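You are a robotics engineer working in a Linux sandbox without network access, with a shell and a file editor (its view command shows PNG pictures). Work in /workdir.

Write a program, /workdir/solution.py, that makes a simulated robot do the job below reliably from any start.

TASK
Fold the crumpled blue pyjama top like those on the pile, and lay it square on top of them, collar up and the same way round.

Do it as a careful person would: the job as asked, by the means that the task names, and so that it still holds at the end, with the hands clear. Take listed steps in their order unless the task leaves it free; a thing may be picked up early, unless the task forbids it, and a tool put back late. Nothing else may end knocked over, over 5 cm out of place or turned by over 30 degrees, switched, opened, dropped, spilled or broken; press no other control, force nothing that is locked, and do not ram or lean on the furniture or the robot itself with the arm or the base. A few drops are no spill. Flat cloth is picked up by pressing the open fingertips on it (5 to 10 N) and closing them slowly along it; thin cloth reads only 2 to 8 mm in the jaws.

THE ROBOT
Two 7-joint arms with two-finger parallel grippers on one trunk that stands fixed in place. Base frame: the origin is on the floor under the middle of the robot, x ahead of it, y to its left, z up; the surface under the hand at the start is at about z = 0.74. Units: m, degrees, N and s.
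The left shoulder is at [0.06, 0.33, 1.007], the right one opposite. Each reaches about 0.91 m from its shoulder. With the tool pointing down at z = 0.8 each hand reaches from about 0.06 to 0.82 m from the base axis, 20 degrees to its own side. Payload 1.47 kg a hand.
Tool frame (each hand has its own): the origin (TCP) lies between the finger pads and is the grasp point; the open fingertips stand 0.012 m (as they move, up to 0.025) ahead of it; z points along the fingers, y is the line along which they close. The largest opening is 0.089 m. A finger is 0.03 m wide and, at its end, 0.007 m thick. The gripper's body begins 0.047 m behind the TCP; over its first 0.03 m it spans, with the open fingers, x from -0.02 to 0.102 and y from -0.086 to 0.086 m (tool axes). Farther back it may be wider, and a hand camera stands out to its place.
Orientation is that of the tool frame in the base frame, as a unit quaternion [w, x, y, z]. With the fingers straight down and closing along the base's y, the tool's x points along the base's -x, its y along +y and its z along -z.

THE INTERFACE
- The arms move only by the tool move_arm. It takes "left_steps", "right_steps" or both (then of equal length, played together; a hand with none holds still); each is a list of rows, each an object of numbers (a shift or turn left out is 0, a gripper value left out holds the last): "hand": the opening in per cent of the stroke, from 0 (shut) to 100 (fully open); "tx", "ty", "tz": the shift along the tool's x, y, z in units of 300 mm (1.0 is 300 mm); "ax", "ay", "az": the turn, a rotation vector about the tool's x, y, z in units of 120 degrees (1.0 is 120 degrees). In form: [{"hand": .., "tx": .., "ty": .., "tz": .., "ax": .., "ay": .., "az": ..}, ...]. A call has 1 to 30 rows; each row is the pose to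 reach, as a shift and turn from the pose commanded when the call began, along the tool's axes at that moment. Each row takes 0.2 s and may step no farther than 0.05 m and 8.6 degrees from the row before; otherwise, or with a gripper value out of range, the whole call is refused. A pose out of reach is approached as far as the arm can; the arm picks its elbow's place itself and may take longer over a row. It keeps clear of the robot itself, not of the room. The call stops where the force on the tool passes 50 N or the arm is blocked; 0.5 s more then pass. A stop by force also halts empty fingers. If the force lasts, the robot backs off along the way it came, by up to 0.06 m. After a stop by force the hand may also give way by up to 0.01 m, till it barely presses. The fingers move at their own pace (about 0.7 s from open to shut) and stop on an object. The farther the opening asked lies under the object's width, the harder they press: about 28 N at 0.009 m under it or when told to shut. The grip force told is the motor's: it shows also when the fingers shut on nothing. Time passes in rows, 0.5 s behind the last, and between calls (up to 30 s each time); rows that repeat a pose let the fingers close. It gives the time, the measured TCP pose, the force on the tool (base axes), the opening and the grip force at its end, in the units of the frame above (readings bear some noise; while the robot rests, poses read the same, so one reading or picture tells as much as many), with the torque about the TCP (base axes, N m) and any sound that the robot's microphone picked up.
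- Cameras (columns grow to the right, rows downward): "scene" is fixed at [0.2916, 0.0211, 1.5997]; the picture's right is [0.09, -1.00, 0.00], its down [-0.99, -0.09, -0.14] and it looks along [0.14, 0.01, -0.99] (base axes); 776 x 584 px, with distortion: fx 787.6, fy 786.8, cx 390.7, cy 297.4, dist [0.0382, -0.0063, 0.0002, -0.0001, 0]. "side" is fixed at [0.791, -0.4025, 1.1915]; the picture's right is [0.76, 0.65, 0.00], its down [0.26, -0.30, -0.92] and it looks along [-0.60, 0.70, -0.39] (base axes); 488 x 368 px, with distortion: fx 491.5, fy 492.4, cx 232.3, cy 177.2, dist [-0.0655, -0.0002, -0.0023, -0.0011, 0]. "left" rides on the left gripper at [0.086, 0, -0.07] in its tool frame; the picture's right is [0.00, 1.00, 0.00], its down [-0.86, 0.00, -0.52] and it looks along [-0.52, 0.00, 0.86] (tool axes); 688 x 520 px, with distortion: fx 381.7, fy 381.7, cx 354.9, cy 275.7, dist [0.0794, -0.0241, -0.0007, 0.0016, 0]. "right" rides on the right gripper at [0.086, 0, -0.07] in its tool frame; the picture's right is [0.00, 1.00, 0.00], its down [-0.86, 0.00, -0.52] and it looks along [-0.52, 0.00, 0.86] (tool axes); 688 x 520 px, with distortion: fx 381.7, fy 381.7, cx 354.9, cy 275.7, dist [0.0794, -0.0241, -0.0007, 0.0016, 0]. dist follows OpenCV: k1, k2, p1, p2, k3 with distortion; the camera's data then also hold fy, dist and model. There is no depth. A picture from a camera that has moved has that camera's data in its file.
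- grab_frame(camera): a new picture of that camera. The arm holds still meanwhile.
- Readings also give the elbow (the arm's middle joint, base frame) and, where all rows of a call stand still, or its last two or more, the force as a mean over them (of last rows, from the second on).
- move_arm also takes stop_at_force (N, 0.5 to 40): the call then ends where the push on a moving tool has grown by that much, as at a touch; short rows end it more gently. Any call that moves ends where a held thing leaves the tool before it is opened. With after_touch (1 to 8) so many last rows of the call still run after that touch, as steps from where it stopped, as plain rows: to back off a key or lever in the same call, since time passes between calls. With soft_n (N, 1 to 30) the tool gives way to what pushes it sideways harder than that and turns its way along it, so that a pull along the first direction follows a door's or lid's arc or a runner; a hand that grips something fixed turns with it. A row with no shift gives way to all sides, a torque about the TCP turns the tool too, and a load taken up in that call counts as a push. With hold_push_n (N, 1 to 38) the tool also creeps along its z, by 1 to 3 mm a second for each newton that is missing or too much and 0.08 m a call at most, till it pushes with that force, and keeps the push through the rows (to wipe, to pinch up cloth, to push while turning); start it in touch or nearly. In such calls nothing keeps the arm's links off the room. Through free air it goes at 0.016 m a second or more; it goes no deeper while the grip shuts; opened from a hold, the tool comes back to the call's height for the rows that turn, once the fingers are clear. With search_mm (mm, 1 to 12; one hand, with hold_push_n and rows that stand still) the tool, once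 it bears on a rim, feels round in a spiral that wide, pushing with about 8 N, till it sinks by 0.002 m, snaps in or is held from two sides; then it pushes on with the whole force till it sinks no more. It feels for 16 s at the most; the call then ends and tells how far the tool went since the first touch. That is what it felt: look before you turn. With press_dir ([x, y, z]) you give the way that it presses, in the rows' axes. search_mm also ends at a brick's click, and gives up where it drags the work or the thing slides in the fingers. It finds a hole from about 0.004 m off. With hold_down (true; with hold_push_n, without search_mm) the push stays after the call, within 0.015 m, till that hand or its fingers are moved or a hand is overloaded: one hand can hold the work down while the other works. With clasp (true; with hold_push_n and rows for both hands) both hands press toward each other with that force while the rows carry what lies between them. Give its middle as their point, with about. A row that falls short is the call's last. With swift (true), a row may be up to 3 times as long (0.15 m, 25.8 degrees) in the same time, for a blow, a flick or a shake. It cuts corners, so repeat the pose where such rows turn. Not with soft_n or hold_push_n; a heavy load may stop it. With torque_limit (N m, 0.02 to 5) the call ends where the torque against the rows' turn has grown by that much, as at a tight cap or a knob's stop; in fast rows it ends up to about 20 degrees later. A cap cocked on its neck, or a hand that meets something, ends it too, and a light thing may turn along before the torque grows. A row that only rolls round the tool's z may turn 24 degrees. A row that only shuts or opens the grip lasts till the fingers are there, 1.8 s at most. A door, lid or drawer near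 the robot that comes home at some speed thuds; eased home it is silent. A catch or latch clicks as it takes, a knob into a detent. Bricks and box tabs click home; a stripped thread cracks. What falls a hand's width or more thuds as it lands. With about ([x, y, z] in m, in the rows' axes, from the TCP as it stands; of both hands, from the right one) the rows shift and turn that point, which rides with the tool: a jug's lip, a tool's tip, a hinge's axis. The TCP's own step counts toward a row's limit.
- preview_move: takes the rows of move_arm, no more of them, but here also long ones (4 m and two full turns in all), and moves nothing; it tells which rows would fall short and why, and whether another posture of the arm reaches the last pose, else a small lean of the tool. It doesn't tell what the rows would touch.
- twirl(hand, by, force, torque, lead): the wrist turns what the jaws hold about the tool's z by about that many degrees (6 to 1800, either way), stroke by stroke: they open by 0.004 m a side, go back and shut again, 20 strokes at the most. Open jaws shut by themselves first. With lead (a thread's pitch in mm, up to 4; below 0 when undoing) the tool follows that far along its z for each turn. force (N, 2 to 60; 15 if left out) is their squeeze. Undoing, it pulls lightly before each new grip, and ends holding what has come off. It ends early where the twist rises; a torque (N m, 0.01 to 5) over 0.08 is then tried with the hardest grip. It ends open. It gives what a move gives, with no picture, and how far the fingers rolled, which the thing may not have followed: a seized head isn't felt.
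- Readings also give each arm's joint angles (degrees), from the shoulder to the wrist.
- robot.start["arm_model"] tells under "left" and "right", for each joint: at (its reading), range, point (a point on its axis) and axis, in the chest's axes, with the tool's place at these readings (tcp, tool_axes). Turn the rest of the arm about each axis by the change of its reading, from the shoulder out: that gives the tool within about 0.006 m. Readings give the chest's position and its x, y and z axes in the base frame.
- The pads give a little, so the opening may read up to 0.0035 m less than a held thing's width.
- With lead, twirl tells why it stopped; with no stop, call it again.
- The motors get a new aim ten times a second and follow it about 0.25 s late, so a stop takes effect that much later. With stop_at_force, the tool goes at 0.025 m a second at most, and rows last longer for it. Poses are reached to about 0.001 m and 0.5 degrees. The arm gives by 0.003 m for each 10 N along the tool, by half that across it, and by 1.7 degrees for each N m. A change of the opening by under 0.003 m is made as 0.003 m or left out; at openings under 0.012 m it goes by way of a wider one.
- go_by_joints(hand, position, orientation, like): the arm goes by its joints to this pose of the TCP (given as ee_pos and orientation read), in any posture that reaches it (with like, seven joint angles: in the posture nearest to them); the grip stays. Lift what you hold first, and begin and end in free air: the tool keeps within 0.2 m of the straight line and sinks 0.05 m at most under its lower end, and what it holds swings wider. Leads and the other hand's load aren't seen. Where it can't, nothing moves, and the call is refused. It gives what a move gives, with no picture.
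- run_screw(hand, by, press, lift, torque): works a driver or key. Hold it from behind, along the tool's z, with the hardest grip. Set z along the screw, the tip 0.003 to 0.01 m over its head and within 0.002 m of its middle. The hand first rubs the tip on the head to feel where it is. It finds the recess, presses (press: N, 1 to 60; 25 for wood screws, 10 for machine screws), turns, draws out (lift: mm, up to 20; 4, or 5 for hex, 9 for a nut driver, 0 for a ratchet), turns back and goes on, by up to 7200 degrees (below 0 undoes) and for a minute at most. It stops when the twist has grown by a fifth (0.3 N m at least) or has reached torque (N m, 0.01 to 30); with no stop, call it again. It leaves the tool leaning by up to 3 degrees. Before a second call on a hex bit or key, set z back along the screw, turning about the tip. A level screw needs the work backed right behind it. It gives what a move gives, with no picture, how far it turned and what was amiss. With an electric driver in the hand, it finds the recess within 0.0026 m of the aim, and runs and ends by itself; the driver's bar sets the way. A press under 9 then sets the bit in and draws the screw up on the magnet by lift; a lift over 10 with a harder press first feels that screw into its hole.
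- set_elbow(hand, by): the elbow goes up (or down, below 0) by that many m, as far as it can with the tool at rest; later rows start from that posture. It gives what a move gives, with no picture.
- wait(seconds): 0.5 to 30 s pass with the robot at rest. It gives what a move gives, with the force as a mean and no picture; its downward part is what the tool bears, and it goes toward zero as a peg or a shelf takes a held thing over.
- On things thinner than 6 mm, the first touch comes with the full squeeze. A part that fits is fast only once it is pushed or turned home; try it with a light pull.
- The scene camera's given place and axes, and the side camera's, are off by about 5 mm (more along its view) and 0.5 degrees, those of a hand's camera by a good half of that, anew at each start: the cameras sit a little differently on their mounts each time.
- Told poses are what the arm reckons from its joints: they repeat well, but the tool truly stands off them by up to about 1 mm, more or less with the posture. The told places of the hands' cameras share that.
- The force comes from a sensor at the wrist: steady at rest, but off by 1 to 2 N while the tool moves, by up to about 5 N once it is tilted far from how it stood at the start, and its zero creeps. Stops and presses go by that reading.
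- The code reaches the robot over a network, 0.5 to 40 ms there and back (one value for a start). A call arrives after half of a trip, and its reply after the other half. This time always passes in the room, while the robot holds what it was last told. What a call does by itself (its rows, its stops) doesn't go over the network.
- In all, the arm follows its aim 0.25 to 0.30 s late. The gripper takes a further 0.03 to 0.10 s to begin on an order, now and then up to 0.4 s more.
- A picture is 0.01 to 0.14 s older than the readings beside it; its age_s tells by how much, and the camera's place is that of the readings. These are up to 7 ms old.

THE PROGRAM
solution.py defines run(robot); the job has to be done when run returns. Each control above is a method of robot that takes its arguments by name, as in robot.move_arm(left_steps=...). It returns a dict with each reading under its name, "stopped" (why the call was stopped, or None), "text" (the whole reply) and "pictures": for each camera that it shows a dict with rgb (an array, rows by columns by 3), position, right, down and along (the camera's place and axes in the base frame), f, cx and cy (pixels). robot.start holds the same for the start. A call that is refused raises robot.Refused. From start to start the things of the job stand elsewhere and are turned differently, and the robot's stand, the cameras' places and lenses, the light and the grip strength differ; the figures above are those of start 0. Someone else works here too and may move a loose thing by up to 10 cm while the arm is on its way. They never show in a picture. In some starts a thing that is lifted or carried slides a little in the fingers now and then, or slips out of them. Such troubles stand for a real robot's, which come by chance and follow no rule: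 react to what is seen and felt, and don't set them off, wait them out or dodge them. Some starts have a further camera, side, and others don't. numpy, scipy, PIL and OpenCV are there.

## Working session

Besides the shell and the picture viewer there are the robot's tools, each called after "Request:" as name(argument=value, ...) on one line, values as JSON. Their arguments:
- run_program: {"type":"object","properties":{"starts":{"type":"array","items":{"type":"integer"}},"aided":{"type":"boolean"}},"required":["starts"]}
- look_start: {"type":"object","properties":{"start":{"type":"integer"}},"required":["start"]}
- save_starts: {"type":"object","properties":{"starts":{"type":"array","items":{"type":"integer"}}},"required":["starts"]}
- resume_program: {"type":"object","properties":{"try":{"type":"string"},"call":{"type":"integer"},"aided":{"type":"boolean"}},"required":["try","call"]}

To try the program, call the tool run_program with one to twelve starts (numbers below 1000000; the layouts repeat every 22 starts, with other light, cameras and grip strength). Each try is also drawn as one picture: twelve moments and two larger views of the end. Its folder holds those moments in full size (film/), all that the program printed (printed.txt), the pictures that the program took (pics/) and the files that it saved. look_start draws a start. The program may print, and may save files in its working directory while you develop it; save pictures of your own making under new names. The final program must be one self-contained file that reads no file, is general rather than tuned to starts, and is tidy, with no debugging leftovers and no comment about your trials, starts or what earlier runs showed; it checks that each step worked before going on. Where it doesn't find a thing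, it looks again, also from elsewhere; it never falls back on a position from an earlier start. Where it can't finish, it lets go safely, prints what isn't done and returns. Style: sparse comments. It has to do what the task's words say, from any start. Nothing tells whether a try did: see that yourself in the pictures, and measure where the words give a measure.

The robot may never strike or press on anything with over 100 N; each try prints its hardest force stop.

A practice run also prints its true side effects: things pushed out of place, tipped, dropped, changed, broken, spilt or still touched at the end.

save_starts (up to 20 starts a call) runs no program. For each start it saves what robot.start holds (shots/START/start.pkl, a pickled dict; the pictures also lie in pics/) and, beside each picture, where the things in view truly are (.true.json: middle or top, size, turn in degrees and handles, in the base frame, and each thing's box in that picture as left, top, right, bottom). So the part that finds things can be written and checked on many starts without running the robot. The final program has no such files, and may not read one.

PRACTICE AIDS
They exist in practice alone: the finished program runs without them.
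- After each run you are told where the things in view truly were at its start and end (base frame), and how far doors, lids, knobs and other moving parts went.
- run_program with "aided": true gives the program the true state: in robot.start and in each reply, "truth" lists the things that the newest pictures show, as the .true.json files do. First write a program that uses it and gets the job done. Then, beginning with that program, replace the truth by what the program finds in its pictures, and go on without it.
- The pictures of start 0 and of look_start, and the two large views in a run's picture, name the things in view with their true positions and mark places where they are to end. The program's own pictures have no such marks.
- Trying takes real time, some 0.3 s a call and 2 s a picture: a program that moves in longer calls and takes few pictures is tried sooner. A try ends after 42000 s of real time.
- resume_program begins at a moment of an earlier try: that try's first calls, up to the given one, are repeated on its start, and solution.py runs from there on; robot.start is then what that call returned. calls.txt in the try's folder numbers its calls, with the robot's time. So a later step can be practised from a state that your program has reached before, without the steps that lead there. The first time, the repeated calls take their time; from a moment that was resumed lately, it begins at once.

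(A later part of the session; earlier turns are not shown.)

```bash
cd /workdir; cat src/e_eyes.py; cat src/f_hands.py
```

```text
# ---------------------------------------------------------------- looking and feeling

class Bench:
    """What is known of the table and the pile."""

    def __init__(self, robot, arms):
        self.robot, self.arms = robot, arms
        self.height = TABLE_HEIGHT
        self.pile_height = TABLE_HEIGHT + 0.04
        self.edge = 0.0
        self.sides = (-1.0, 1.0)
        self.pile = self.pile_mask = self.middle = self.workplace = self.surface = None
        self.roomy = self.clear = None

    def viewpoint(self, hand, target, aside, height=0.6):
        """The pose from which the hand's camera sees the target above the fingers."""
        shoulder = self.arms.shoulder[hand]
        y = np.clip(target[1] + aside, shoulder[1] - 0.4, shoulder[1] + 0.4)
        x = np.clip(target[0] - height / 5, 0.43, 0.56 + (0.6 - height) / 2)
        pose = np.array([x, y, self.height + height, 0, 19 + math.degrees(math.atan2(target[0] - x, height)), 0])
        pose[:3] -= tool_axes(pose)[0] @ HAND_CAMERA
        return pose

    def shoot(self, poses):
        for hand, pose in poses.items():
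            if self.arms.elbow_astray(hand) or abs(self.arms.state[hand + '_joint angles'][6]) > 165:
                self.arms.unwind(hand, self.arms.parked(hand))
        self.arms.travel({hand: [pose] for hand, pose in poses.items()}, STROKE)
        return [self.robot.grab_frame(camera=hand)['pictures'][hand] for hand in poses]

    def overview(self, target, spread=0.135):
        poses = {h: self.viewpoint(h, target, SIDE[h] * spread) for h in HANDS}
        return self.shoot(poses)

    def silhouette(self, pictures, measure, z):
        """The largest patch of a colour, and a place at its rim that no picture shows."""
        view = Map(pictures, z)
        mask = solid((view.layer(measure) > 0.5) & (MAP_X > self.edge)[:, None])
        if mask.sum() * CELL ** 2 < 0.008:
            return view, None, None
        hidden = np.argwhere(grown(mask, 0.006) & ~view.seen)
        return view, Blob(mask, self.edge), from_cells(hidden[len(hidden) // 2][::-1]) if len(hidden) else None

    def find(self, pictures, measure, z, name):
        """Look from further places till the patch is seen whole."""
        pictures = list(pictures)
        sweep = [(x, y) for y in (0.0, -0.45, 0.45) for x in (0.4, 0.75)]
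        for tries in range(len(sweep) + 3):
            view, blob, hidden = self.silhouette(pictures, measure, z)
            if blob and (hidden is None or tries >= 3 + 6 - len(sweep)):
                return view, blob
            if not blob and not sweep:
                break
            pictures += self.overview(hidden if blob else sweep.pop(0))
        raise GiveUp(f'the {name} was not found')

    def survey(self):
        y = np.mean([self.arms.pose(h)[1] for h in HANDS])
        for hand in HANDS:
            self.arms.unwind(hand, self.viewpoint(hand, (0.72, y), SIDE[hand] * 0.2))
        pictures = self.overview((0.72, y), 0.2) + self.overview((0.32, y), 0.2)
        view, heap = self.find(pictures, blueness, self.height + 0.01, 'blue top')
        view, green = self.find(view.pictures, greenness, self.pile_height, 'pile')
        view = Map(view.pictures, self.height)
        known = grown(heap.mask, 0.035) | grown(green.mask, 0.045)
        even = grown(grown(view.layer(plain) > 0.5, 0.002), -0.002)
        patches = ndimage.label(grown(even & ~known, -0.01))[0]
        touching = np.bincount(patches[grown(known, 0.02)])
        touching[0] = 0
        table = grown(np.isin(patches, np.flatnonzero(touching > 0.2 * touching.max())), 0.01)
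        columns = table[:, table.any(0) & ~grown(known, 0.01).any(0)]
        self.edge = np.median(MAP_X[columns.argmax(0)]) - 0.005
        self.surface = grown(grown(table | known | (MAP_X < self.edge + 0.02)[:, None], 0.014), -0.014)
        self.roomy = signed_distance(self.surface)
        self.sides = MAP_Y[table.any(0)][[0, -1]]
        self.note_pile(green.mask)
        self.middle = heap.centre
        self.feel_heights(heap, green.centre)
        self.measure_pile(green.centre)

    def note_pile(self, mask):
        self.pile_mask = mask
        self.clear = signed_distance(self.surface & ~grown(mask, 0.02))
        line = np.c_[np.full(len(MAP_Y), max(self.edge + 0.2, 0.5)), MAP_Y]
        self.workplace = line[np.argmin(excess(sample(self.clear, line) + 0.22, 0.05) + (MAP_Y / 0.3) ** 2)]

    def floor(self, point):
        return self.pile_height if sample(self.pile_mask, point[None], 0)[0] else self.height

    def nearest_hand(self, point):
        return min(HANDS, key=lambda h: length(point - self.arms.shoulder[h][:2]))

    def alone(self, hand):
        """Get the other hand out of the way."""
        other, = set(HANDS) - {hand}
        self.arms.travel({other: [self.arms.parked(other)]})

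    def touch(self, point, top):
        """The height of the surface at a point, felt from above."""
        hand = self.nearest_hand(point)
        self.alone(hand)
        pose = self.arms.leaned(hand, np.r_[point, top, self.arms.bearing(hand, point), 0, 0])[0]
        self.arms.travel({hand: [shifted(pose, z=0.08), pose]}, 0.0)
        self.arms.play({hand: [shifted(pose, z=-d) for d in np.arange(0.003, 0.09, 0.003)]}, stop_at_force=2)
        felt, touched = self.arms.pose(hand), self.arms.state['stopped']
        self.arms.move({hand: [shifted(felt, z=0.12)]}, STROKE)
        if not touched:
            raise GiveUp('the surface was not felt')
        return felt[2] - overhang(felt, 0.0)

    def feel_heights(self, heap, pile):
        ring = heap.centre + way(np.arange(0, 360, 15)) * (length(heap.outline - heap.centre).max() + 0.05)
        ring = ring[(sample(self.clear, ring) < -0.04) & (ring[:, 0] > self.edge + 0.05)]
        if len(ring):
            spot = min(ring, key=lambda p: self.arms.strain(self.nearest_hand(p), p))
            self.height = self.touch(spot, self.height + 0.03)
        self.pile_height = self.touch(pile, self.height + 0.085)

    def close_views(self, point, z):
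        hand = self.nearest_hand(point)
        self.alone(hand)
        return [self.shoot({hand: self.viewpoint(hand, point, aside, 0.42 + z - self.height)})[0]
                for aside in (0.11, -0.11)]

    def measure_pile(self, near):
        view, green = self.find(self.close_views(near, self.pile_height), greenness, self.pile_height, 'pile')
        self.pile = Box(green, collar_way(green))
        self.note_pile(green.mask)

    def blue(self, pictures, z):
        view, blob = self.find(pictures, blueness, z, 'blue top')
        blob.note_motif(view.layer(yellowness) > 0.5)
        return view, blob

    def look(self, thickness=0.006):
        """The blue top's silhouette."""
        target = (np.clip(self.middle[0], self.edge + 0.22, self.edge + 0.3), self.middle[1])
        view, blob = self.blue(self.overview(target), self.height + thickness)
        self.middle = blob.centre
        green = solid(Map(view.pictures, self.pile_height).layer(greenness) > 0.5)
        if green.sum() > 0.8 * self.pile_mask.sum():
            self.note_pile(green)
        return blob

# ---------------------------------------------------------------- handling cloth

OPENING, LET_GO = 0.034, 0.024
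PRESS = 7.5
LAY_RUN = 0.07
FOLD_ROLL, LAY_ROLL = 40, 30
WITHDRAWAL = [(0, 0), (0, 0), (0.018, 0.009), (0.04, 0.026), (0.055, 0.06), (0.06, 0.1)]

Plan = collections.namedtuple('Plan', 'cost spots poses keys ends onward centre')
Hang = collections.namedtuple('Hang', 'spots own shape upward')


@dataclasses.dataclass
class Spot:
    """A place to pinch, with the way into the cloth and the line along which the jaws should close."""
    point: np.ndarray
    inward: np.ndarray
    closing: np.ndarray
    care: float = 0.3
    thickness: float = 0.005
    opening: float = OPENING
    roll: float = 0.0
    slack: float = 0.0

    def shut(self, pose):
        """The pose after a pinch in which the inner finger has stayed in its place."""
        jaws = tool_axes(pose)[0, :2, 1]
        return shifted(pose, jaws * np.clip(1.4 * jaws @ self.inward, -1, 1) * self.opening / 2)


class Hands:
    """Pinching, laying and folding."""

    def __init__(self, arms, bench):
        self.arms, self.bench = arms, bench
        self.holding = set()

    def feasible(self, poses, keys):
        """Whether the hands can come down on the poses and then follow the keys."""
        over = {h: shifted(p, z=0.11) for h, p in poses.items()}
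        idle = {h: self.arms.parked(h) for h in HANDS if h not in poses}
        return self.arms.feasible(self.arms.trace({h: [p, *keys[h]] for h, p in poses.items()}, over), idle)

    def choices(self, spots, goals, turn=0.0):
        return {h: self.arms.grip_choices(h, s, self.bench.floor(s.point) + 0.01, goals[h], turn)
                for h, s in spots.items()}

    def holds(self, hand):
        return self.arms.gap(hand) > 0.001

    def check_hold(self):
        if not all(self.holds(h) for h in self.holding):
            raise Trouble('the cloth is not in the fingers')

    def press_on(self, spots, poses):
        """Set the open fingertips on the spots, with a light push."""
        arms, resting = self.arms, {}
        for hand, pose in poses.items():
            spot = spots[hand]
            cloth = max(0.003, spot.thickness - spot.opening * abs(tool_axes(pose)[0, 2, 1]))
            resting[hand] = shifted(pose, z=self.bench.floor(spot.point) + cloth + overhang(pose, spot.opening) - pose[2])
        for hand in set(HANDS) - set(poses):
            arms.travel({hand: [arms.parked(hand)]})
        arms.travel({h: [shifted(p, z=0.11)] for h, p in resting.items()}, spot.opening)
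        for hand in poses:
            arms.raise_elbow(hand)
        arms.move({h: [shifted(p, z=0.06)] for h, p in resting.items()})
        zero = {h: arms.force(h)[2] for h in poses}
        arms.move({h: [shifted(p, z=0.008), p] for h, p in resting.items()})
        for _ in range(9):
            push = {h: arms.force(h)[2] - zero[h] for h in poses}
            if all(5 <= p <= 10 for p in push.values()):
                break
            arms.play({h: [shifted(arms.pose(h), z=-0.004 if p < 0.8 else (p - PRESS) * 0.0004)]
                       for h, p in push.items()})

    def pinch(self, spots, poses):
        self.press_on(spots, poses)
        share, rows = np.array([0.25, 0.5, 0.75, 1, 1]), {}
        for hand, spot in spots.items():
            pose, gaps = self.arms.pose(hand), spot.opening * (1 - share)
            rows[hand] = pose + share[:, None] * (spot.shut(pose) - pose)
            rows[hand][:, 2] += [overhang(pose, max(gap, spot.thickness)) - overhang(pose, spot.opening) for gap in gaps]
        self.holding = set(poses)
        self.arms.play(rows, gaps)
        self.check_hold()

    def release(self, onward=np.zeros(2)):
        """Open a little and draw the fingers off the cloth, onward where the arms can."""
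        arms = self.arms
        poses, self.holding = {h: arms.pose(h) for h in self.holding}, set()
        for share in (1, 0.5, 0):
            rows = {h: arms.leaned(h, [shifted(p, onward * share * far, z) for far, z in WITHDRAWAL])
                    for h, p in poses.items()}
            if arms.feasible(rows):
                break
        arms.play(rows, LET_GO + max(arms.gap(h) for h in poses) - 0.005)

    def set_down(self):
        """After a failed step: bring what is still held down on the free table and let go."""
        arms, bench = self.arms, self.bench
        try:
            for hand in [h for h in self.holding if not self.holds(h)]:
                self.holding.remove(hand)
                arms.move({hand: [shifted(arms.pose(hand), z=0.06)]}, 0.05)
                if self.holding and arms.pose(hand)[2] > bench.pile_height + 0.12:
                    arms.travel({hand: [arms.parked(hand)]})
            poses = {h: arms.pose(h) for h in self.holding}
            if poses and min(p[2] for p in poses.values()) > bench.pile_height + 0.06:
                middle = np.mean([p[:3] for p in poses.values()], 0)
                over = bench.workplace - middle[:2]
                arms.move({h: [shifted(p, over), shifted(p, over, bench.height + 0.08 - middle[2])]
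                           for h, p in poses.items()})
                bench.middle = bench.workplace
        except Trouble:
            pass
        if self.holding:
            with contextlib.suppress(Trouble):
                self.release()

    def attempt(self, step, plan):
        try:
            step(plan)
        except Trouble:
            self.set_down()

    def let_go_pose(self, hand, point, yaw, lean, z):
        limits = self.arms.bearing(hand, point) + np.array([-1, 1]) * (YAW_RANGE - 10)
        pose = self.arms.leaned(hand, np.r_[point, z, np.clip(yaw, *limits), lean])[0]
        return shifted(pose, z=overhang(pose, LET_GO))

    def route(self, picks, ends, drag, depths, floor):
        """Key poses from the pinch up to a free hang, from where the cloth is drawn out along `drag`."""
        tops = {}
        for hand, end in ends.items():
            tops[hand] = shifted(end, -drag * (depths[hand] + LAY_RUN), floor + depths[hand] + 0.035 - end[2])
            tops[hand][4:] = way(self.arms.bearing(hand, tops[hand])) * np.clip((tops[hand][2] - 1.05) * 150, 0, 35)
        before, after = (np.mean([p[:2] for p in poses.values()], 0) for poses in (picks, tops))
        stages = ((0.03, 0.2), (0.25, 0.65), (0.6, 0.95), (1, 1))
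        if max(depths.values()) < 0.25:
            stages = ((0, 0.3), (0.03, 1), (0.5, 1), (1, 1))
        keys = {}
        for hand, pick in picks.items():
            a, b = pick[:2] - before, tops[hand][:2] - after
            keys[hand] = []
            for share, rise in stages:
                key = pick + share * (tops[hand] - pick)
                key[4:] = pick[4:] + rise * (tops[hand][4:] - pick[4:])
                key[:2] = before + share * (after - before) + (
                    max(length(a) - 0.006 * rise, 0) * way(heading(a) + share * wrap(heading(b) - heading(a))))
                key[2] = pick[2] + rise * (tops[hand][2] - pick[2])
                keys[hand].append(key)
        return keys

    def plan_move(self, spots, places, turn, drag, depths, floor):
        """Pinch poses and paths that lay the spots at the places, or None."""
        for cost, poses in self.arms.grips(self.choices(spots, places, turn)):
            picks = {h: spots[h].shut(p) for h, p in poses.items()}
            for roll in (LAY_ROLL, 0):
                ends = {h: self.let_go_pose(h, places[h], p[3] + turn, -drag * roll, floor + 0.007 + spots[h].thickness)
                        for h, p in picks.items()}
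                keys = self.route(picks, ends, drag, depths, floor)
                if self.feasible(picks, {h: keys[h] + [ends[h], shifted(ends[h], z=0.09)] for h in keys}):
                    return Plan(cost, spots, poses, keys, ends, drag, None)
        return None

    def plan_lay(self, hang, later, mirrors=(1,)):
        """The best way to hang the cloth from its spots and draw it out on the table.

        The hang gives the spots, the outline and the way up in the cloth's own axes; `later` rates a placement.
        """
        arms, bench, spots = self.arms, self.bench, hang.spots
        own, middle = np.array(hang.own), hang.shape.mean(0)
        depths = own @ hang.upward - (hang.shape @ hang.upward).min()
        x, y, turn, mirror = (g.ravel() for g in np.meshgrid(
            np.arange(bench.edge + 0.1, 0.8, 0.015), np.arange(-0.4, 0.45, 0.025), np.arange(0, 360, 10), mirrors))
        keep = sample(bench.clear, np.c_[x, y]) < -0.08
        centre, turn, mirror = np.c_[x, y][keep], turn[keep], mirror[keep]

        def place(points):
            points = (np.atleast_2d(points) - middle)[:, None] * np.c_[mirror, np.ones(len(mirror))]
            return centre + turned(points, turn)

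        rim, ends = place(np.vstack([hang.shape, resample(hang.shape, 0.07)])), place(own)
        drag = place(middle + hang.upward)[0] - centre
        tops, high = ends - drag * (depths[:, None, None] + LAY_RUN), bench.height + depths.max()
        trail = np.vstack([rim - drag * LAY_RUN, rim])
        cost = (later(place, mirror < 0) + excess(sample(bench.clear, trail) + 0.015, 0.015).max(0)
                + excess(sample(bench.roomy, ends) + 0.1, 0.02).max(0)
                + excess(np.maximum(bench.sides[0] - tops[..., 1], tops[..., 1] - bench.sides[1]) + 0.3, 0.06).max(0)
                + excess(bench.edge + 0.02 - rim[..., 0], 0.04).max(0)
                + (trail[..., 0].min(0) < bench.edge) * (drag[:, 1] / 0.6) ** 2
                + 50 * ((ends[..., 0] < bench.edge + 0.02) | (sample(bench.clear, ends) > -0.015)).any(0))
        options = []
        for hands in itertools.permutations(HANDS, len(own)):
            if len(own) == 1:
                twist = np.zeros(len(cost))
                strain = (arms.strain(hands[0], ends[0], bench.height) + arms.strain(hands[0], spots[0].point)
                          + 0.5 * arms.strain(hands[0], tops[0], high) + excess(bench.edge + 0.12 - tops[0][:, 0], 0.03))
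            else:
                a, b = (hands.index(h) for h in HANDS)
                twist = wrap(heading(ends[a] - ends[b]) - heading(spots[a].point - spots[b].point))
                strain = (arms.pair_strain(spots[a].point, spots[b].point) + (twist / 110) ** 4
                          + 0.5 * arms.pair_strain(ends[a], ends[b], bench.height)
                          + 0.3 * arms.pair_strain(tops[a], tops[b], high))
            options += [((cost + strain)[k], hands, k, twist[k]) for k in np.argsort(cost + strain)[:600]]
        tried = []
        for total, hands, k, twist in sorted(options):
            if total > 60 or len(tried) == 15:
                break
            if any(hands == h and length(ends[:, k] - ends[:, j]).max() < 0.04 for h, j in tried):
                continue
            tried.append((hands, k))
            plan = self.plan_move(dict(zip(hands, spots)), dict(zip(hands, ends[:, k])), twist, drag[k],
                                  dict(zip(hands, depths)), bench.height)
            if plan:
                return plan._replace(cost=total + 0.5 * plan.cost, centre=centre[k])
        return None

    def stretch(self, ends):
        """Draw the hands apart till the cloth between them is taut; the ends are brought to that width."""
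        arms = self.arms

        def span(poses):
            return poses['left'][:3] - poses['right'][:3]

        def widened(poses, width):
            change = unit(span(poses)) * (width - length(span(poses))) / 2
            return {h: shifted(p, SIDE[h] * change[:2], SIDE[h] * change[2]) for h, p in poses.items()}

        slack = None
        while True:
            now = {h: arms.pose(h) for h in HANDS}
            width = length(span(now))
            pull = (arms.force('right') - arms.force('left')) @ unit(span(now)) / 2
            slack = min(pull, 0.2) if slack is None else slack
            wider, last = widened(now, width + 0.028), widened(ends, width + 0.028)
            if (pull > slack + 0.55 or width > 0.47 or not arms.feasible(arms.trace({h: [wider[h], last[h]] for h in HANDS}))
                    or any(p[0] < self.bench.edge or sample(self.bench.clear, p[None, :2])[0] > 0 for p in last.values())):
                return widened(ends, width - np.clip((pull - slack - 0.7) * 0.012, 0, 0.022))
            arms.move({h: [p] for h, p in wider.items()})
            self.check_hold()

    def lay(self, plan):
        arms = self.arms
        self.pinch(plan.spots, plan.poses)
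        arms.move(plan.keys)
        self.check_hold()
        ends = self.stretch(plan.ends) if len(plan.ends) == 2 else plan.ends
        arms.move({h: [end] for h, end in ends.items()})
        self.check_hold()
        self.bench.middle = plan.centre
        self.release(plan.onward)

    def arc(self, hand, spot, pick, origin, normal, height, roll):
        radius = max((pick[:2] - origin) @ normal - 0.015 * abs(way(pick[3]) @ normal) + spot.slack / 2, 0.04)
        lean = pick[4:] + normal * (roll - pick[4:] @ normal) * (roll > 0)
        end = self.let_go_pose(hand, pick[:2] - 2 * radius * normal, pick[3], lean, self.bench.height + height)
        keys = []
        for angle in np.radians(np.arange(30, 181, 30)):
            key = pick + (end - pick) * angle / math.pi
            key[:2] = pick[:2] - normal * radius * (1 - math.cos(angle))
            keys.append(shifted(key, z=min(0.75 * radius + 0.01, radius) * math.sin(angle)))
        return keys

    def plan_fold(self, spots, origin, normal, height):
        """Pinch poses and arcs that turn the flap on the normal's side over the line through the origin."""
        plans = []
        for hands in itertools.permutations(HANDS, len(spots)):
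            taken = dict(zip(hands, spots))
            goals = {h: mirrored(s.point, normal, origin @ normal) for h, s in taken.items()}
            for (cost, poses), roll in itertools.product(self.arms.grips(self.choices(taken, goals), 10), (FOLD_ROLL, 0)):
                picks = {h: taken[h].shut(p) for h, p in poses.items()}
                keys = {h: self.arc(h, taken[h], p, origin, normal, height, roll) for h, p in picks.items()}
                if self.feasible(picks, {h: k + [shifted(k[-1], z=0.09)] for h, k in keys.items()}):
                    cost += sum(self.arms.strain(h, goal, self.bench.height) for h, goal in goals.items()).clip(0, 5) / 2
                    plans.append(Plan(cost, taken, poses, keys, None, -normal, None))
                    break
        return min(plans, key=lambda plan: plan.cost, default=None)

    def fold(self, plan):
        self.pinch(plan.spots, plan.poses)
        self.arms.move(plan.keys, step=0.035)
        self.check_hold()
        self.release(plan.onward)
```

```bash
cd /workdir; cat src/g_job.py
```

```text
# ---------------------------------------------------------------- spreading

NEARLY_FLAT = 0.112
HOLDS = {(('hem', 1), ('cuff', 1)): (way(-7), 0.0), (('hem', -1), ('cuff', -1)): (way(187), 0.0),
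         (('hem', 1), ('hem', -1)): (way(-90), 7.0), (('cuff', 1), ('cuff', -1)): (way(90), 14.0)}
STRIP = np.array([[0, 0], [-0.2, 0.08], [-0.46, 0.05], [-0.46, -0.05], [-0.2, -0.08]])
TIP_INSET, EDGE_INSET = 0.022, 0.013
CORE_RIM = FINE_RIM[abs(FINE_RIM[:, 0]) < 0.07]
FIRST_STEP = 'ends'


def spot_inside(blob, tip, inward, closing=None, inset=TIP_INSET, **more):
    """A spot just inside a tip of the cloth, and on the table."""
    depths = np.arange(inset, 0.1, 0.003)
    points = tip + depths[:, None] * inward
    good = (points[:, 0] > blob.brink + 0.02) & (sample(blob.distance, points) < -0.008)
    return Spot(points[np.argmax(good)], inward, inward if closing is None else closing, **more)


class Spreader:
    """Works on the top till it lies flat, face down and within reach."""

    def __init__(self, arms, bench, hands):
        self.arms, self.bench, self.hands = arms, bench, hands
        self.moves = []
        self.chance = np.random.default_rng(0)

    def two_hands(self, picks, goals=None):
        """The strain of two hands pinching at a pair of points and going on to another, whichever hand takes which."""
        def strain(left, right):
            onward = 0 if goals is None else self.arms.pair_strain(goals[left], goals[right], self.bench.height)
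            return self.arms.pair_strain(picks[left], picks[right]) + 0.5 * onward
        return np.minimum(strain(0, 1), strain(1, 0))

    def one_hand(self, picks, goals):
        return np.minimum(*(self.arms.strain(h, picks) + 0.5 * self.arms.strain(h, goals, self.bench.height)
                            for h in HANDS))

    def side_pair(self, place, side):
        """Where a side is pinched, and a cost for what of it hangs over the brink."""
        points = place([[side * 0.14, -0.19], [side * 0.22, 0.11]])
        hanging = np.maximum(self.bench.edge + 0.03 - points[..., 0], 0)
        points[..., 0] += hanging
        return points, excess(hanging[0], 0.008) + excess(hanging[1], 0.03)

    def folding_strain(self, place):
        hem, collar = place([[0.064, -0.195], [-0.064, -0.195]]), place([[0.064, 0.16], [-0.064, 0.16]])
        cost = np.minimum(self.two_hands(hem, collar), 14 + self.one_hand(hem.mean(0), collar.mean(0)))
        for side in (1, -1):
            (picks, hanging), goals = self.side_pair(place, side), place([[side * 0.03, -0.19], [-side * 0.02, 0.11]])
            cost += hanging + np.minimum(self.two_hands(picks, goals), 3 + self.one_hand(picks, goals).sum(0))
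        cost += excess(self.bench.edge + 0.02 - place([[0.14, 0.175], [-0.14, 0.175]])[..., 0], 0.01).max(0)
        return cost + self.one_hand(place([0, 0])[0], self.bench.pile.centre).clip(0, 20)

    def turning_strain(self, place):
        sides = [self.side_pair(place, side) for side in (1, -1)]
        return np.minimum(*(self.two_hands(picks) + hanging for picks, hanging in sides))

    def near_workplace(self, shape):
        def strain(place, _):
            reach = np.minimum(*(self.arms.strain(h, place(shape)) for h in HANDS)).clip(0, 6).max(0)
            return reach + excess(length(place(shape.mean(0))[0] - self.bench.workplace), 0.08)
        return strain

    def corner_spot(self, fit, name):
        """The spot at a named corner, and the point of the pattern that is then held."""
        corner, inward = CORNERS[name]
        guess = fit.place(corner)
        way_in = unit(fit.place(corner + 0.03 * inward) - guess)
        tip = fit.blob.corner(guess, way_in)
        if abs(fit.crease_distance(corner)) < 0.04:
            spot = spot_inside(fit.blob, tip, fit.blob.inward(tip))
        else:
            lengthwise = unit(fit.place(corner + [0, 0.02]) - guess)
            spot = spot_inside(fit.blob, tip, way_in, lengthwise if name[0] == 'hem' else None)
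        return spot, corner + inward * np.clip((spot.point - guess) @ way_in, TIP_INSET, 0.05) + 0.012 * inward

    def plan_hold(self, fit, names, patience):
        """Hang the top from two of its corners and lay it out."""
        inside = [CORNERS[n][0] + 0.02 * CORNERS[n][1] for n in names]
        if any(fit.doubled(p) and abs(fit.crease_distance(p)) > 0.04 for p in inside):
            return None
        spots, own = zip(*(self.corner_spot(fit, n) for n in names))
        upward, cost = HOLDS[names]
        front = fit.front_chance()

        def later(place, flipped):
            face_down = np.where(flipped, front, 1 - front) * (names[0][0] == 'hem')
            turning = self.turning_strain(place)
            return (face_down * np.minimum(self.folding_strain(place), 45) + 0.15 * turning
                    + (1 - face_down) * (patience + turning))

        shape = folded(PATTERN, upward, (np.array(own) @ upward).max() + 0.04)
        plan = self.hands.plan_lay(Hang(spots, own, shape, upward), later, (1, -1))
        doubt = sum(excess(fit.missing(CORNERS[n][0])[0] - 0.015, 0.02) for n in names)
        return plan and plan._replace(cost=plan.cost + cost + min(doubt, 6) + 3 * self.moves[-4:].count(names))

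    def plan_pair(self, blob, a, b):
        """Hang the cloth from two tips of which nothing more is known."""
        spots = [spot_inside(blob, tip, blob.inward(tip), thickness=0.007) for tip in (a, b)]
        half, depth = (0.23, 0.33) if length(a - b) > 0.39 else (0.21, 0.43)
        shape = np.array([[half, 0], [0.15, -depth], [-0.15, -depth], [-half, 0]])
        return self.hands.plan_lay(Hang(spots, shape[[0, 3]], shape, way(90)), self.near_workplace(shape))

    def plan_strip(self, blob, tip):
        """Hang the cloth from one tip and draw it out long."""
        def later(place, flipped):
            return self.two_hands(place([[0, 0], [-0.42, 0]])) + 0.5 * self.near_workplace(STRIP)(place, flipped)
        spot = spot_inside(blob, tip, blob.inward(tip), thickness=0.007)
        return self.hands.plan_lay(Hang([spot], STRIP[:1], STRIP, way(0)), later)

    def untangle(self, blob):
        """A step for a top whose lie isn't understood, unlike the step before."""
        ends = blob.ends()
        tips = [tip for tip, _, _ in blob.tips()] + list(ends)
        tips.sort(key=lambda tip: -length(tip - blob.centre) * self.chance.uniform(1 - 0.03 * len(self.moves), 1))
        before = self.moves[-1] if self.moves else None
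        options = []
        if before == 'ends' and blob.area > 0.06:
            apex = max(tips, key=lambda tip: abs((tip - ends[0]) @ across(ends[1] - ends[0])))
            options += [('apex', apex, end) for end in sorted(ends, key=lambda end: -length(end - apex))]
        elif before == 'strip' or (before != 'ends' and length(ends[1] - ends[0]) > 0.4) or (not before and FIRST_STEP == 'ends'):
            options.append(('ends', *ends))
        for kind, *points in options + [('strip', tip) for tip in tips]:
            if kind == 'strip' or length(points[0] - points[1]) > 0.2:
                plan = self.plan_strip(blob, *points) if kind == 'strip' else self.plan_pair(blob, *points)
                if plan:
                    return kind, plan
        raise GiveUp('no part of the top is within reach')

    def ready(self, fit, misses):
        """Whether the top is flat enough to be folded; the demands ease with each try that fell short."""
        corners = fit.missing([corner for corner, _ in CORNERS.values()])
        return (fit.blob.motif is None and fit.error < 0.56 + 0.08 * misses and corners.max() < 0.045 + 0.003 * misses
                and fit.missing(CORE_RIM).max() < 0.012 + 0.002 * misses
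                and self.folding_strain(lambda points: fit.place(np.atleast_2d(points))[:, None])[0] < 30 + 8 * misses)

    def spread(self):
        misses = 0
        while len(self.moves) < MOST_MOVES:
            blob = self.bench.look()
            fit = Fit.flat(blob)
            if blob.area > NEARLY_FLAT and fit.error < 1.4:
                if self.ready(fit, misses):
                    return fit
                misses += 1
            else:
                fit = Fit.creased(blob)
                fit = fit if fit.error < 0.7 and fit.worst < 0.06 and fit.agrees() else None
            plans = [(names, self.plan_hold(fit, names, 20 + 8 * misses)) for names in HOLDS] if fit else []
            plans = [(names, plan) for names, plan in plans if plan]
            kind, plan = min(plans, key=lambda pair: pair[1].cost) if plans else self.untangle(blob)
            self.moves.append(kind)
            self.hands.attempt(self.hands.lay, plan)
        raise GiveUp('the top could not be spread out')


# ---------------------------------------------------------------- folding and stacking

MOST_MOVES = 30
EXTRA_WIDTH, EXTRA_LENGTH = 0.01, 0.008
SIDE_BULGE, END_BULGE = 0.003, 0.008
HEM_TAPER, ONE_HAND_TAPER = 0.016, 0.038
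SCOOP = dict(opening=0.05, roll=24)
HEM_SCOOP = dict()
HALF_HANDS = 2


class Job:
    def __init__(self, robot):
        self.arms = Arms(robot)
        self.bench = Bench(robot, self.arms)
        self.hands = Hands(self.arms, self.bench)
        self.spreader = Spreader(self.arms, self.bench, self.hands)

    def flap_spots(self, fit, side, origin, normal):
        """Spots at the hem corner and the cuff of a side, as far as they still lie beyond the crease."""
        blob, lengthwise = fit.blob, way(fit.turn + 90)
        beyond, along = (blob.outline - origin) @ normal, fit.own(blob.outline)[:, 1]
        spots = []
        sleeve, hem = (beyond > 0.02) & (along > 0), (beyond > 0.018) & (along < -0.08)
        if sleeve.any():
            tip = blob.outline[sleeve][np.argmax((beyond + 0.1 * along)[sleeve])]
            spots.append(spot_inside(blob, tip, unit(-normal - 0.3 * lengthwise), normal, care=0.6))
        if hem.any():
            tip = blob.outline[hem][np.argmax((beyond - 0.7 * along)[hem])]
            slack = np.clip((fit.place(CORNERS['hem', side][0]) - tip) @ normal, 0, 0.03)
            spots.append(spot_inside(blob, tip + 0.018 * lengthwise, -normal, inset=EDGE_INSET, care=0.6, slack=slack))
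        return spots

    def fold_side(self, fit, side, crease, rim, height):
        """Fold one side over the crease, with both hands or corner by corner; `rim` stays in view meanwhile."""
        for _ in range(5):
            origin, upper = fit.place(crease)
            normal = -side * across(unit(upper - origin))
            spots = self.flap_spots(fit, side, origin, normal)
            if not spots:
                return fit
            plans = (self.hands.plan_fold(some, origin + SIDE_BULGE * normal, normal, height)
                     for some in [spots] + [[spot] for spot in spots])
            plan = next((plan for plan in plans if plan and (plan.cost < 8 or len(plan.spots) == 1)), None)
            if not plan:
                raise Trouble('a side is out of reach')
            self.hands.attempt(self.hands.fold, plan)
            fit = fit.followed(self.bench.look(0.008), rim)
            if fit.error > 0.7:
                raise Trouble('the top has lost its shape')
        raise Trouble('a side does not stay folded')

    def fold_sides(self, fit):
        width, lengthwise = self.bench.pile.width + EXTRA_WIDTH, way(fit.turn + 90)
        both = self.plan_half(fit.place([0, HEM_LINE]), lengthwise, width - HEM_TAPER, fit.centre, 2)
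        taper = HEM_TAPER if both else ONE_HAND_TAPER
        crease = np.array([[(width - taper) / 2, HEM_LINE], [width / 2, 0.19]])
        side = 1 if way(fit.turn)[0] < 0 else -1
        fit = self.fold_side(fit, side, crease * [side, 1], FINE_RIM[side * FINE_RIM[:, 0] < 0.07], 0.012)
        rim = np.vstack([CORE_RIM, np.linspace(*crease * [side, 1], 20)[8:]])
        fit = self.fold_side(fit, -side, crease * [-side, 1], rim, 0.017)
        return Box(fit.blob, lengthwise)

    def plan_half(self, hem, axis, width, crease, count):
        if count > HALF_HANDS:
            return None
        asides = [0] if count == 1 else [width / 2 - 0.02, 0.02 - width / 2]
        spots = [Spot(hem + EDGE_INSET * axis + aside * across(axis), axis, axis, care=1.0 if count == 2 else 3.0,
                      thickness=0.008, **HEM_SCOOP) for aside in asides]
        return self.hands.plan_fold(spots, crease, -axis, 0.024)

    def fold_in_half(self, strip):
        pile = self.bench.pile
        for _ in range(3):
            if abs(strip.width - pile.width) > 0.025 or abs(strip.length - COLLAR_LINE + HEM_LINE) > 0.035:
                break
            crease = strip.place(strip.length / 2 - pile.length - EXTRA_LENGTH + END_BULGE)
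            (left, _), (right, _) = (strip.blob.edge(strip.place(0.04 - strip.length / 2), s * across(strip.axis), 0.05)
                                     for s in (1, -1))
            hem = strip.place(-strip.length / 2, strip.own((left + right) / 2)[1])
            plans = (self.plan_half(hem, strip.axis, length(left - right), crease, count) for count in (2, 1))
            plan = next((plan for plan in plans if plan), None)
            if not plan:
                raise Trouble('the hem is out of reach')
            self.hands.attempt(self.hands.fold, plan)
            strip = Box(self.bench.look(0.014), strip.axis)
            if strip.length < 0.3:
                return strip
        raise Trouble('the top is not folded to the size of the pile')

    def carry(self, bundle, flip):
        """Take the bundle by its folded edge, let it hang and lay it on the pile, collar up."""
        bench = self.bench
        pile = bench.pile
        spot = Spot(bundle.place(EDGE_INSET - bundle.length / 2), bundle.axis, bundle.axis, care=5, thickness=0.012, **SCOOP)
        if SCOOP['roll']:
            spot.point = bundle.place(0.006 - bundle.length / 2)
        held = (spot.point - bundle.place(-bundle.length / 2)) @ bundle.axis + spot.opening / 2
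        place = pile.place(held - bundle.length / 2)
        turn = wrap(heading(pile.axis) - heading(bundle.axis) + 180 * flip)
        plans = [self.hands.plan_move({h: spot}, {h: place}, t, -pile.axis, {h: bundle.length - held}, bench.pile_height)
                 for h in HANDS for t in (turn, turn - math.copysign(360, turn))]
        plans = [plan._replace(cost=plan.cost + self.arms.strain(*plan.spots, place, bench.pile_height), centre=pile.centre)
                 for plan in plans if plan]
        if not plans:
            raise Trouble('the folded top is out of reach')
        self.hands.attempt(self.hands.lay, min(plans, key=lambda plan: plan.cost))

    def placed(self):
        bench = self.bench
        z = bench.pile_height + 0.012
        return Box(bench.blue(bench.close_views(bench.pile.centre, z), z)[1], bench.pile.axis)

    def run(self):
        self.bench.survey()
        while True:
            try:
                bundle = self.fold_in_half(self.fold_sides(self.spreader.spread()))
                self.bench.measure_pile(self.bench.pile.centre)
                self.carry(bundle, True)
                self.placed()
                return
            except Trouble:
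                self.hands.set_down()


def run(robot):
    job = Job(robot)
    try:
        job.run()
    except GiveUp as reason:
        job.hands.set_down()
        print('Not done:', reason)
```

```bash
cd /workdir; cat dev/debug.py; cat dev/x1.py
```

```text
# ================================================================ development only
import time as _time
import traceback as _traceback
_T0 = _time.time()
_LAST = {'n': 0, 'truth': {}, 'dir': '.'}


def note(*a):
    with open(_LAST['dir'] + '/log.txt', 'a') as f:
        print(*a, file=f)


def r3(v, n=3):
    return np.round(np.asarray(v, float), n).tolist()


class Spy:
    def __init__(self, robot):
        self.r, self.start, self.Refused, self.calls, self.t = robot, robot.start, robot.Refused, 0, 0
        self.keep(robot.start)

    def keep(self, s):
        for t in s.get('truth') or []:
            _LAST['truth'][t['name']] = t

    def __getattr__(self, name):
        def call(**kw):
            try:
                s = getattr(self.r, name)(**kw)
            except self.Refused as e:
                note('   REFUSED', name, e)
                raise
            self.calls += 1
            self.keep(s)
            self.t = s.get('time_s', self.t)
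            if name != 'grab_frame':
                hs = [h for h in HANDS if h + '_steps' in kw or kw.get('hand') == h]
                n = len(kw.get(hs[0] + '_steps', []))
                note(f"   #{self.calls} {self.t:.1f}s r{_time.time() - _T0:.0f} {name[:4]}{n}", *(
                    f"{h[0].upper()} {r3(s[h + '_ee_pos'])} F{r3(s[h + '_ft_force'], 1)} g{s[h + '_finger_gap'] * 1000:.1f} q{[int(v) for v in s[h + '_joint angles']]}" for h in hs),
                    'STOP ' + s['stopped'] if s['stopped'] else '')
                extra = [l[:160] for l in s['text'].split('\n') if l and not l.startswith(('left_', 'right_', 'chest', 'time_s', 'left joints', 'right joints', 'truth', 'stopped', 'stops so far'))]
                if extra:
                    note('      ', extra)
            return s
        return call


def truth_blue():
    return _LAST['truth'].get('blue pyjama top')


def colour(view):
    return np.dstack([view.layer(lambda c: c[..., k].astype(np.float32)) for k in (2, 1, 0)]).astype(np.uint8)


def save_map(im, tag, centre=None):
    _LAST['n'] += 1
    if centre is not None:
        c = int(np.clip(to_cells(centre)[0], 230, im.shape[1] - 230))
        im = im[10:450, c - 230:c + 230]
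    cv2.imwrite(f"{_LAST['dir']}/m{_LAST['n']:02d}_{tag}.png", im[::-1, ::-1])


def spy_on(cls, name, after=None, before=None):
    inner = getattr(cls, name)

    def outer(self, *a, **kw):
        if before:
            before(self, *a, **kw)
        out = inner(self, *a, **kw)
        if after:
            after(self, out, *a, **kw)
        return out
    setattr(cls, name, outer)


def _found(self, out, pictures, measure, z, name):
    view, blob = out
    _LAST['view'], _LAST['blob'] = view, blob
    t = truth_blue()
    note(f'FOUND {name} pics {len(view.pictures)} z {z:.3f} area {blob.area:.4f} centre', r3(blob.centre), 'long', r3(length(np.diff(blob.ends(), axis=0))))
    im = colour(view)
    _LAST['im'] = im.copy()
    if t and name != 'pile':
        note('   truth', {k: v for k, v in t.items() if k not in ('name', 'box')})
    save_map(im, name[:4], blob.centre)
    np.savez_compressed(f"{_LAST['dir']}/m{_LAST['n']:02d}.npz", mask=blob.mask)


def _fitted(self, out, blob, guess, errors):
    note(f'FIT n{len(errors)} motif {blob.motif is not None} err {self.error:.2f} worst {self.worst:.3f} centre', r3(self.centre), f'turn {self.turn:.1f} crease {heading(self.normal):.0f} offset {self.offset:.3f}')
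    _LAST['fit'] = self


def _boxed(self, out, blob, axis):
    note(f'BOX centre {r3(self.centre)} axis {heading(self.axis):.1f} w {self.width:.3f} l {self.length:.3f} fill {self.fill:.2f} spill {self.spill:.3f}')


def _planned(self, plan, *a, **kw):
    note('ACT cost', round(float(plan.cost), 1), _LAST.pop('kind', ''), {h: r3(p, 2) for h, p in plan.poses.items()}, '->',
         {h: r3(p, 2) for h, p in (plan.ends or {h: k[-1] for h, k in plan.keys.items()}).items()}, kw)
    im = _LAST['im'].copy()
    fit = _LAST.pop('fit', None)
    if fit:
        cv2.polylines(im, [np.int32(to_cells(fit.place(resample(PATTERN, 0.004))))], True, (0, 255, 255), 1)
    for h, p in plan.poses.items():
        col = (0, 0, 255) if h == 'left' else (0, 255, 0)
        for s in (1, -1):
            f = p[:2] + s * across(way(p[3])) * plan.spots[h].opening / 2
            cv2.polylines(im, [np.int32(to_cells([f - 0.015 * way(p[3]), f + 0.015 * way(p[3])]))], False, col, 2)
        path = [p] + list(plan.keys[h]) + ([plan.ends[h]] if plan.ends else [])
        cv2.polylines(im, [np.int32(to_cells(np.array(path)[:, :2]))], False, col, 1)
    save_map(im, 'act', _LAST['blob'].centre)


def _surveyed(self, out):
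    note('SURVEY edge', r3(self.edge), 'height', r3(self.height, 4), 'pile', r3(self.pile_height, 4), _LAST['truth'].get('folded green pyjama top'))
    save_map(np.uint8(self.clear < 0) * 200, 'clear')


spy_on(Bench, 'find', _found)
spy_on(Bench, 'survey', _surveyed)
spy_on(Fit, '__init__', _fitted)
spy_on(Box, '__init__', _boxed)
spy_on(Hands, 'lay', before=_planned)
spy_on(Hands, 'fold', before=_planned)
spy_on(Spreader, 'untangle', lambda self, out, blob: (_LAST.pop('fit', None), _LAST.update(kind=out[0])))
spy_on(Spreader, 'plan_hold', lambda self, out, fit, names, patience: note('   hold', names, 'front', round(float(fit.front_chance()), 2), out and round(float(out.cost), 1)))
spy_on(Spreader, 'ready', lambda self, out, fit, misses: note('READY', out, 'misses', misses, 'corners', r3(fit.missing([c for c, _ in CORNERS.values()])), 'core', r3(fit.missing(CORE_RIM).max()),
       'strain', r3(self.folding_strain(lambda points: fit.place(np.atleast_2d(points))[:, None])[0], 1)))
spy_on(Hands, 'set_down', before=lambda self: note('SET DOWN', _traceback.format_exc().strip().split('\n')[-1]))
_run = run


def run(robot):
    spy = Spy(robot)
    try:
        (experiment if 'experiment' in globals() else _run)(spy)
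    except Exception:
        note(_traceback.format_exc())
        print('crash', _traceback.format_exc().strip().split('\n')[-1])
    note('END', spy.t, truth_blue())
IDS = {0: [0.4225, 0.1883, 1.0206, 0.4502, -0.109, 1.0499], 1: [0.3961, 0.504, 1.0573, 0.4598, 0.0497, 1.0126], 2: [0.4297, 0.1716, 1.0031, 0.4346, -0.1586, 1.0547], 3: [0.3535, 0.1693, 1.0951, 0.417, -0.2003, 1.0191], 4: [0.4016, 0.2297, 1.0579, 0.4288, -0.1746, 1.0075], 5: [0.4942, 0.3484, 1.0389, 0.5076, -0.0801, 1.0699], 6: [0.4297, 0.1718, 1.0664, 0.437, -0.1528, 1.0504], 7: [0.4995, 0.3356, 1.038, 0.3798, -0.0951, 1.0774], 8: [0.3621, 0.149, 1.1041, 0.3706, -0.1266, 1.0788], 9: [0.4625, 0.0142, 1.03, 0.4624, -0.4758, 1.0638], 10: [0.438, 0.1501, 1.0392, 0.3685, -0.1324, 1.094], 11: [0.4429, 0.4631, 1.021, 0.4627, -0.0112, 1.0071], 12: [0.4277, 0.3156, 1.0277, 0.4626, -0.0128, 0.9974], 13: [0.3691, 0.131, 1.103, 0.427, -0.1787, 1.0052], 14: [0.3783, 0.389, 1.103, 0.4602, -0.0511, 1.0142], 15: [0.4508, 0.1059, 1.0497, 0.4154, -0.2039, 1.0259], 16: [0.4418, 0.1381, 0.9988, 0.4192, -0.1964, 1.0529], 17: [0.4517, 0.2055, 1.0487, 0.4349, -0.1598, 1.0611], 18: [0.4552, 0.2459, 1.0891, 0.4293, -0.1734, 1.0213], 19: [0.4985, 0.3385, 1.0231, 0.3862, -0.0641, 1.0611], 20: [0.4627, -0.0057, 1.0746, 0.4799, -0.4234, 1.0826], 21: [0.5158, -0.0253, 0.9968, 0.3598, -0.4128, 1.0915]}


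def start_id(s):
    v = np.array(list(s['left_ee_pos']) + list(s['right_ee_pos']))
    return min(IDS, key=lambda i: np.linalg.norm(v - IDS[i]))


def _front_up(self, fit):
    c = np.array(truth_blue()['own_corners'])[:, :2]
    front = float(dot(across(c), np.roll(c, -1, 0)).sum()) > 0
    neck = fit.place([0, 0.17])
    hand = self.bench.nearest_hand(neck)
    self.bench.alone(hand)
    for height, aside in ((0.26, 0.0),):
        self.bench.shoot({hand: self.bench.viewpoint(hand, neck, aside, height)})
    note('FACE front', front, 'call', self.arms.robot.calls, 'neck', r3(neck), 'turn', r3(fit.turn))
    return front


Job.front_up = _front_up


def extra_pictures(robot):
    for cam in ('scene', 'side'):
        if cam in robot.start['pictures'] and type(robot.r).__name__ != 'Mock':
            robot.grab_frame(camera=cam)


def _lay(self, plan, floor=None, thickness=0.006, stretch=False):
    if _time.time() - _T0 > 4300:
        raise GiveUp('time')
    _planned(self, plan, stretch=stretch)
    arms = self.arms
    self.pinch(plan.spots, plan.poses, floor or self.bench.height, thickness)
    arms.move(plan.keys)
    self.check_hold()
    ends = self.stretch(plan.ends) if stretch else plan.ends
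    extra_pictures(arms.robot)
    arms.move({h: [end] for h, end in ends.items()})
    self.check_hold()
    self.bench.middle = plan.centre
    self.release()


Hands.lay = _lay


def experiment(robot):
    global FLAT_ERROR, CREASED_ERROR
    k = start_id(robot.start)
    hold, half, carry = {8: ('hem', 'hem', 'one'), 13: ('side', 'collar', 'one'), 17: ('hem', 'hem', 'two'),
                         21: ('hem', 'collar', 'along'), 0: ('side', 'collar', 'two'), 16: ('hem', 'hem', 'deep')}.get(k, ('hem', 'hem', 'one'))
    if hold == 'side':
        for names in FLAT_HOLDS:
            FLAT_HOLDS[names] = 0 if names[0][1] == names[1][1] else 6
    FLAT_ERROR, CREASED_ERROR = 0.8, 0.95
    job = Job(robot)
    bench = job.bench
    try:
        bench.survey()
        blob, fit = job.spread()
        note('FLAT at call', robot.calls)
        extra_pictures(robot)
        width = bench.pile.width
        side = 1 if way(fit.turn)[0] < 0 else -1
        normal = side * way(fit.turn)
        blob = job.fold_side(blob, fit, side, fit.centre + normal * width / 2, normal)
        extra_pictures(robot)
        fit = Fit(blob, [[*fit.centre, fit.turn, 90 - side * 90, width / 2]])
        crease, normal = blob.edge(fit.centre, normal, 0.3)
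        note('CREASE', r3((crease - fit.centre) @ normal), r3(heading(normal)))
        blob = job.fold_side(blob, fit, -side, crease - normal * width, -normal)
        extra_pictures(robot)
        strip = Box(blob, way(fit.turn + 90))
        note('STRIP at call', robot.calls)
        if half == 'hem':
            bundle = job.fold_in_half(strip)
        else:
            crease = strip.place(strip.length / 2 - bench.pile.length - 0.003)
            spots = [Spot(strip.place(strip.length / 2 - 0.012 - EDGE_INSET, s * (strip.width / 2 - 0.024)), -strip.axis) for s in (1, -1)]
            bundle = Box(job.fold(spots, crease, strip.axis, 0.01), -strip.axis)
        extra_pictures(robot)
        note('BUNDLE at call', robot.calls)
        flip = half == 'hem'
        bench.measure_pile(bench.pile.centre)
        pile = bench.pile
        inset = 0.022 if carry in ('deep', 'along') else EDGE_INSET
        turn = wrap(heading(pile.axis) - heading(bundle.axis) + 180 * flip)
        back = inset + OPENING / 2 * (carry != 'along') - bundle.length / 2
        if carry == 'two':
            aside = bundle.width / 2 - 0.024
            best = None
            for s in (1, -1):
                spots = {h: Spot(bundle.place(inset - bundle.length / 2, s * SIDE[h] * aside), bundle.axis) for h in HANDS}
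                places = {h: pile.place(back, s * SIDE[h] * aside * (-1 if flip else 1)) for h in HANDS}
                found = job.hands.plan_move(spots, places, turn, -pile.axis, bundle.length - 0.03, bench.pile_height + 0.008, care=0.5)
                if found and (not best or found[0] < best[0][0]):
                    best = found, spots
            if best:
                job.hands.lay(Plan(best[0][0], best[1], *best[0][1:], pile.centre, flip), thickness=0.016)
            else:
                note('two hands impossible')
                carry = 'one'
        if carry != 'two':
            hand = bench.nearest_hand(pile.centre)
            spot = Spot(bundle.place(inset - bundle.length / 2), bundle.axis, across(bundle.axis) if carry == 'along' else None)
            found = job.hands.plan_move({hand: spot}, {hand: pile.place(back)}, turn, -pile.axis, bundle.length - 0.03, bench.pile_height + 0.008, care=5)
            job.hands.lay(Plan(found[0], {hand: spot}, *found[1:], pile.centre, flip), thickness=0.016)
        job.placed()
        extra_pictures(robot)
    except (GiveUp, Trouble) as e:
        note('ENDED BY', repr(e))
        job.hands.set_down()
```

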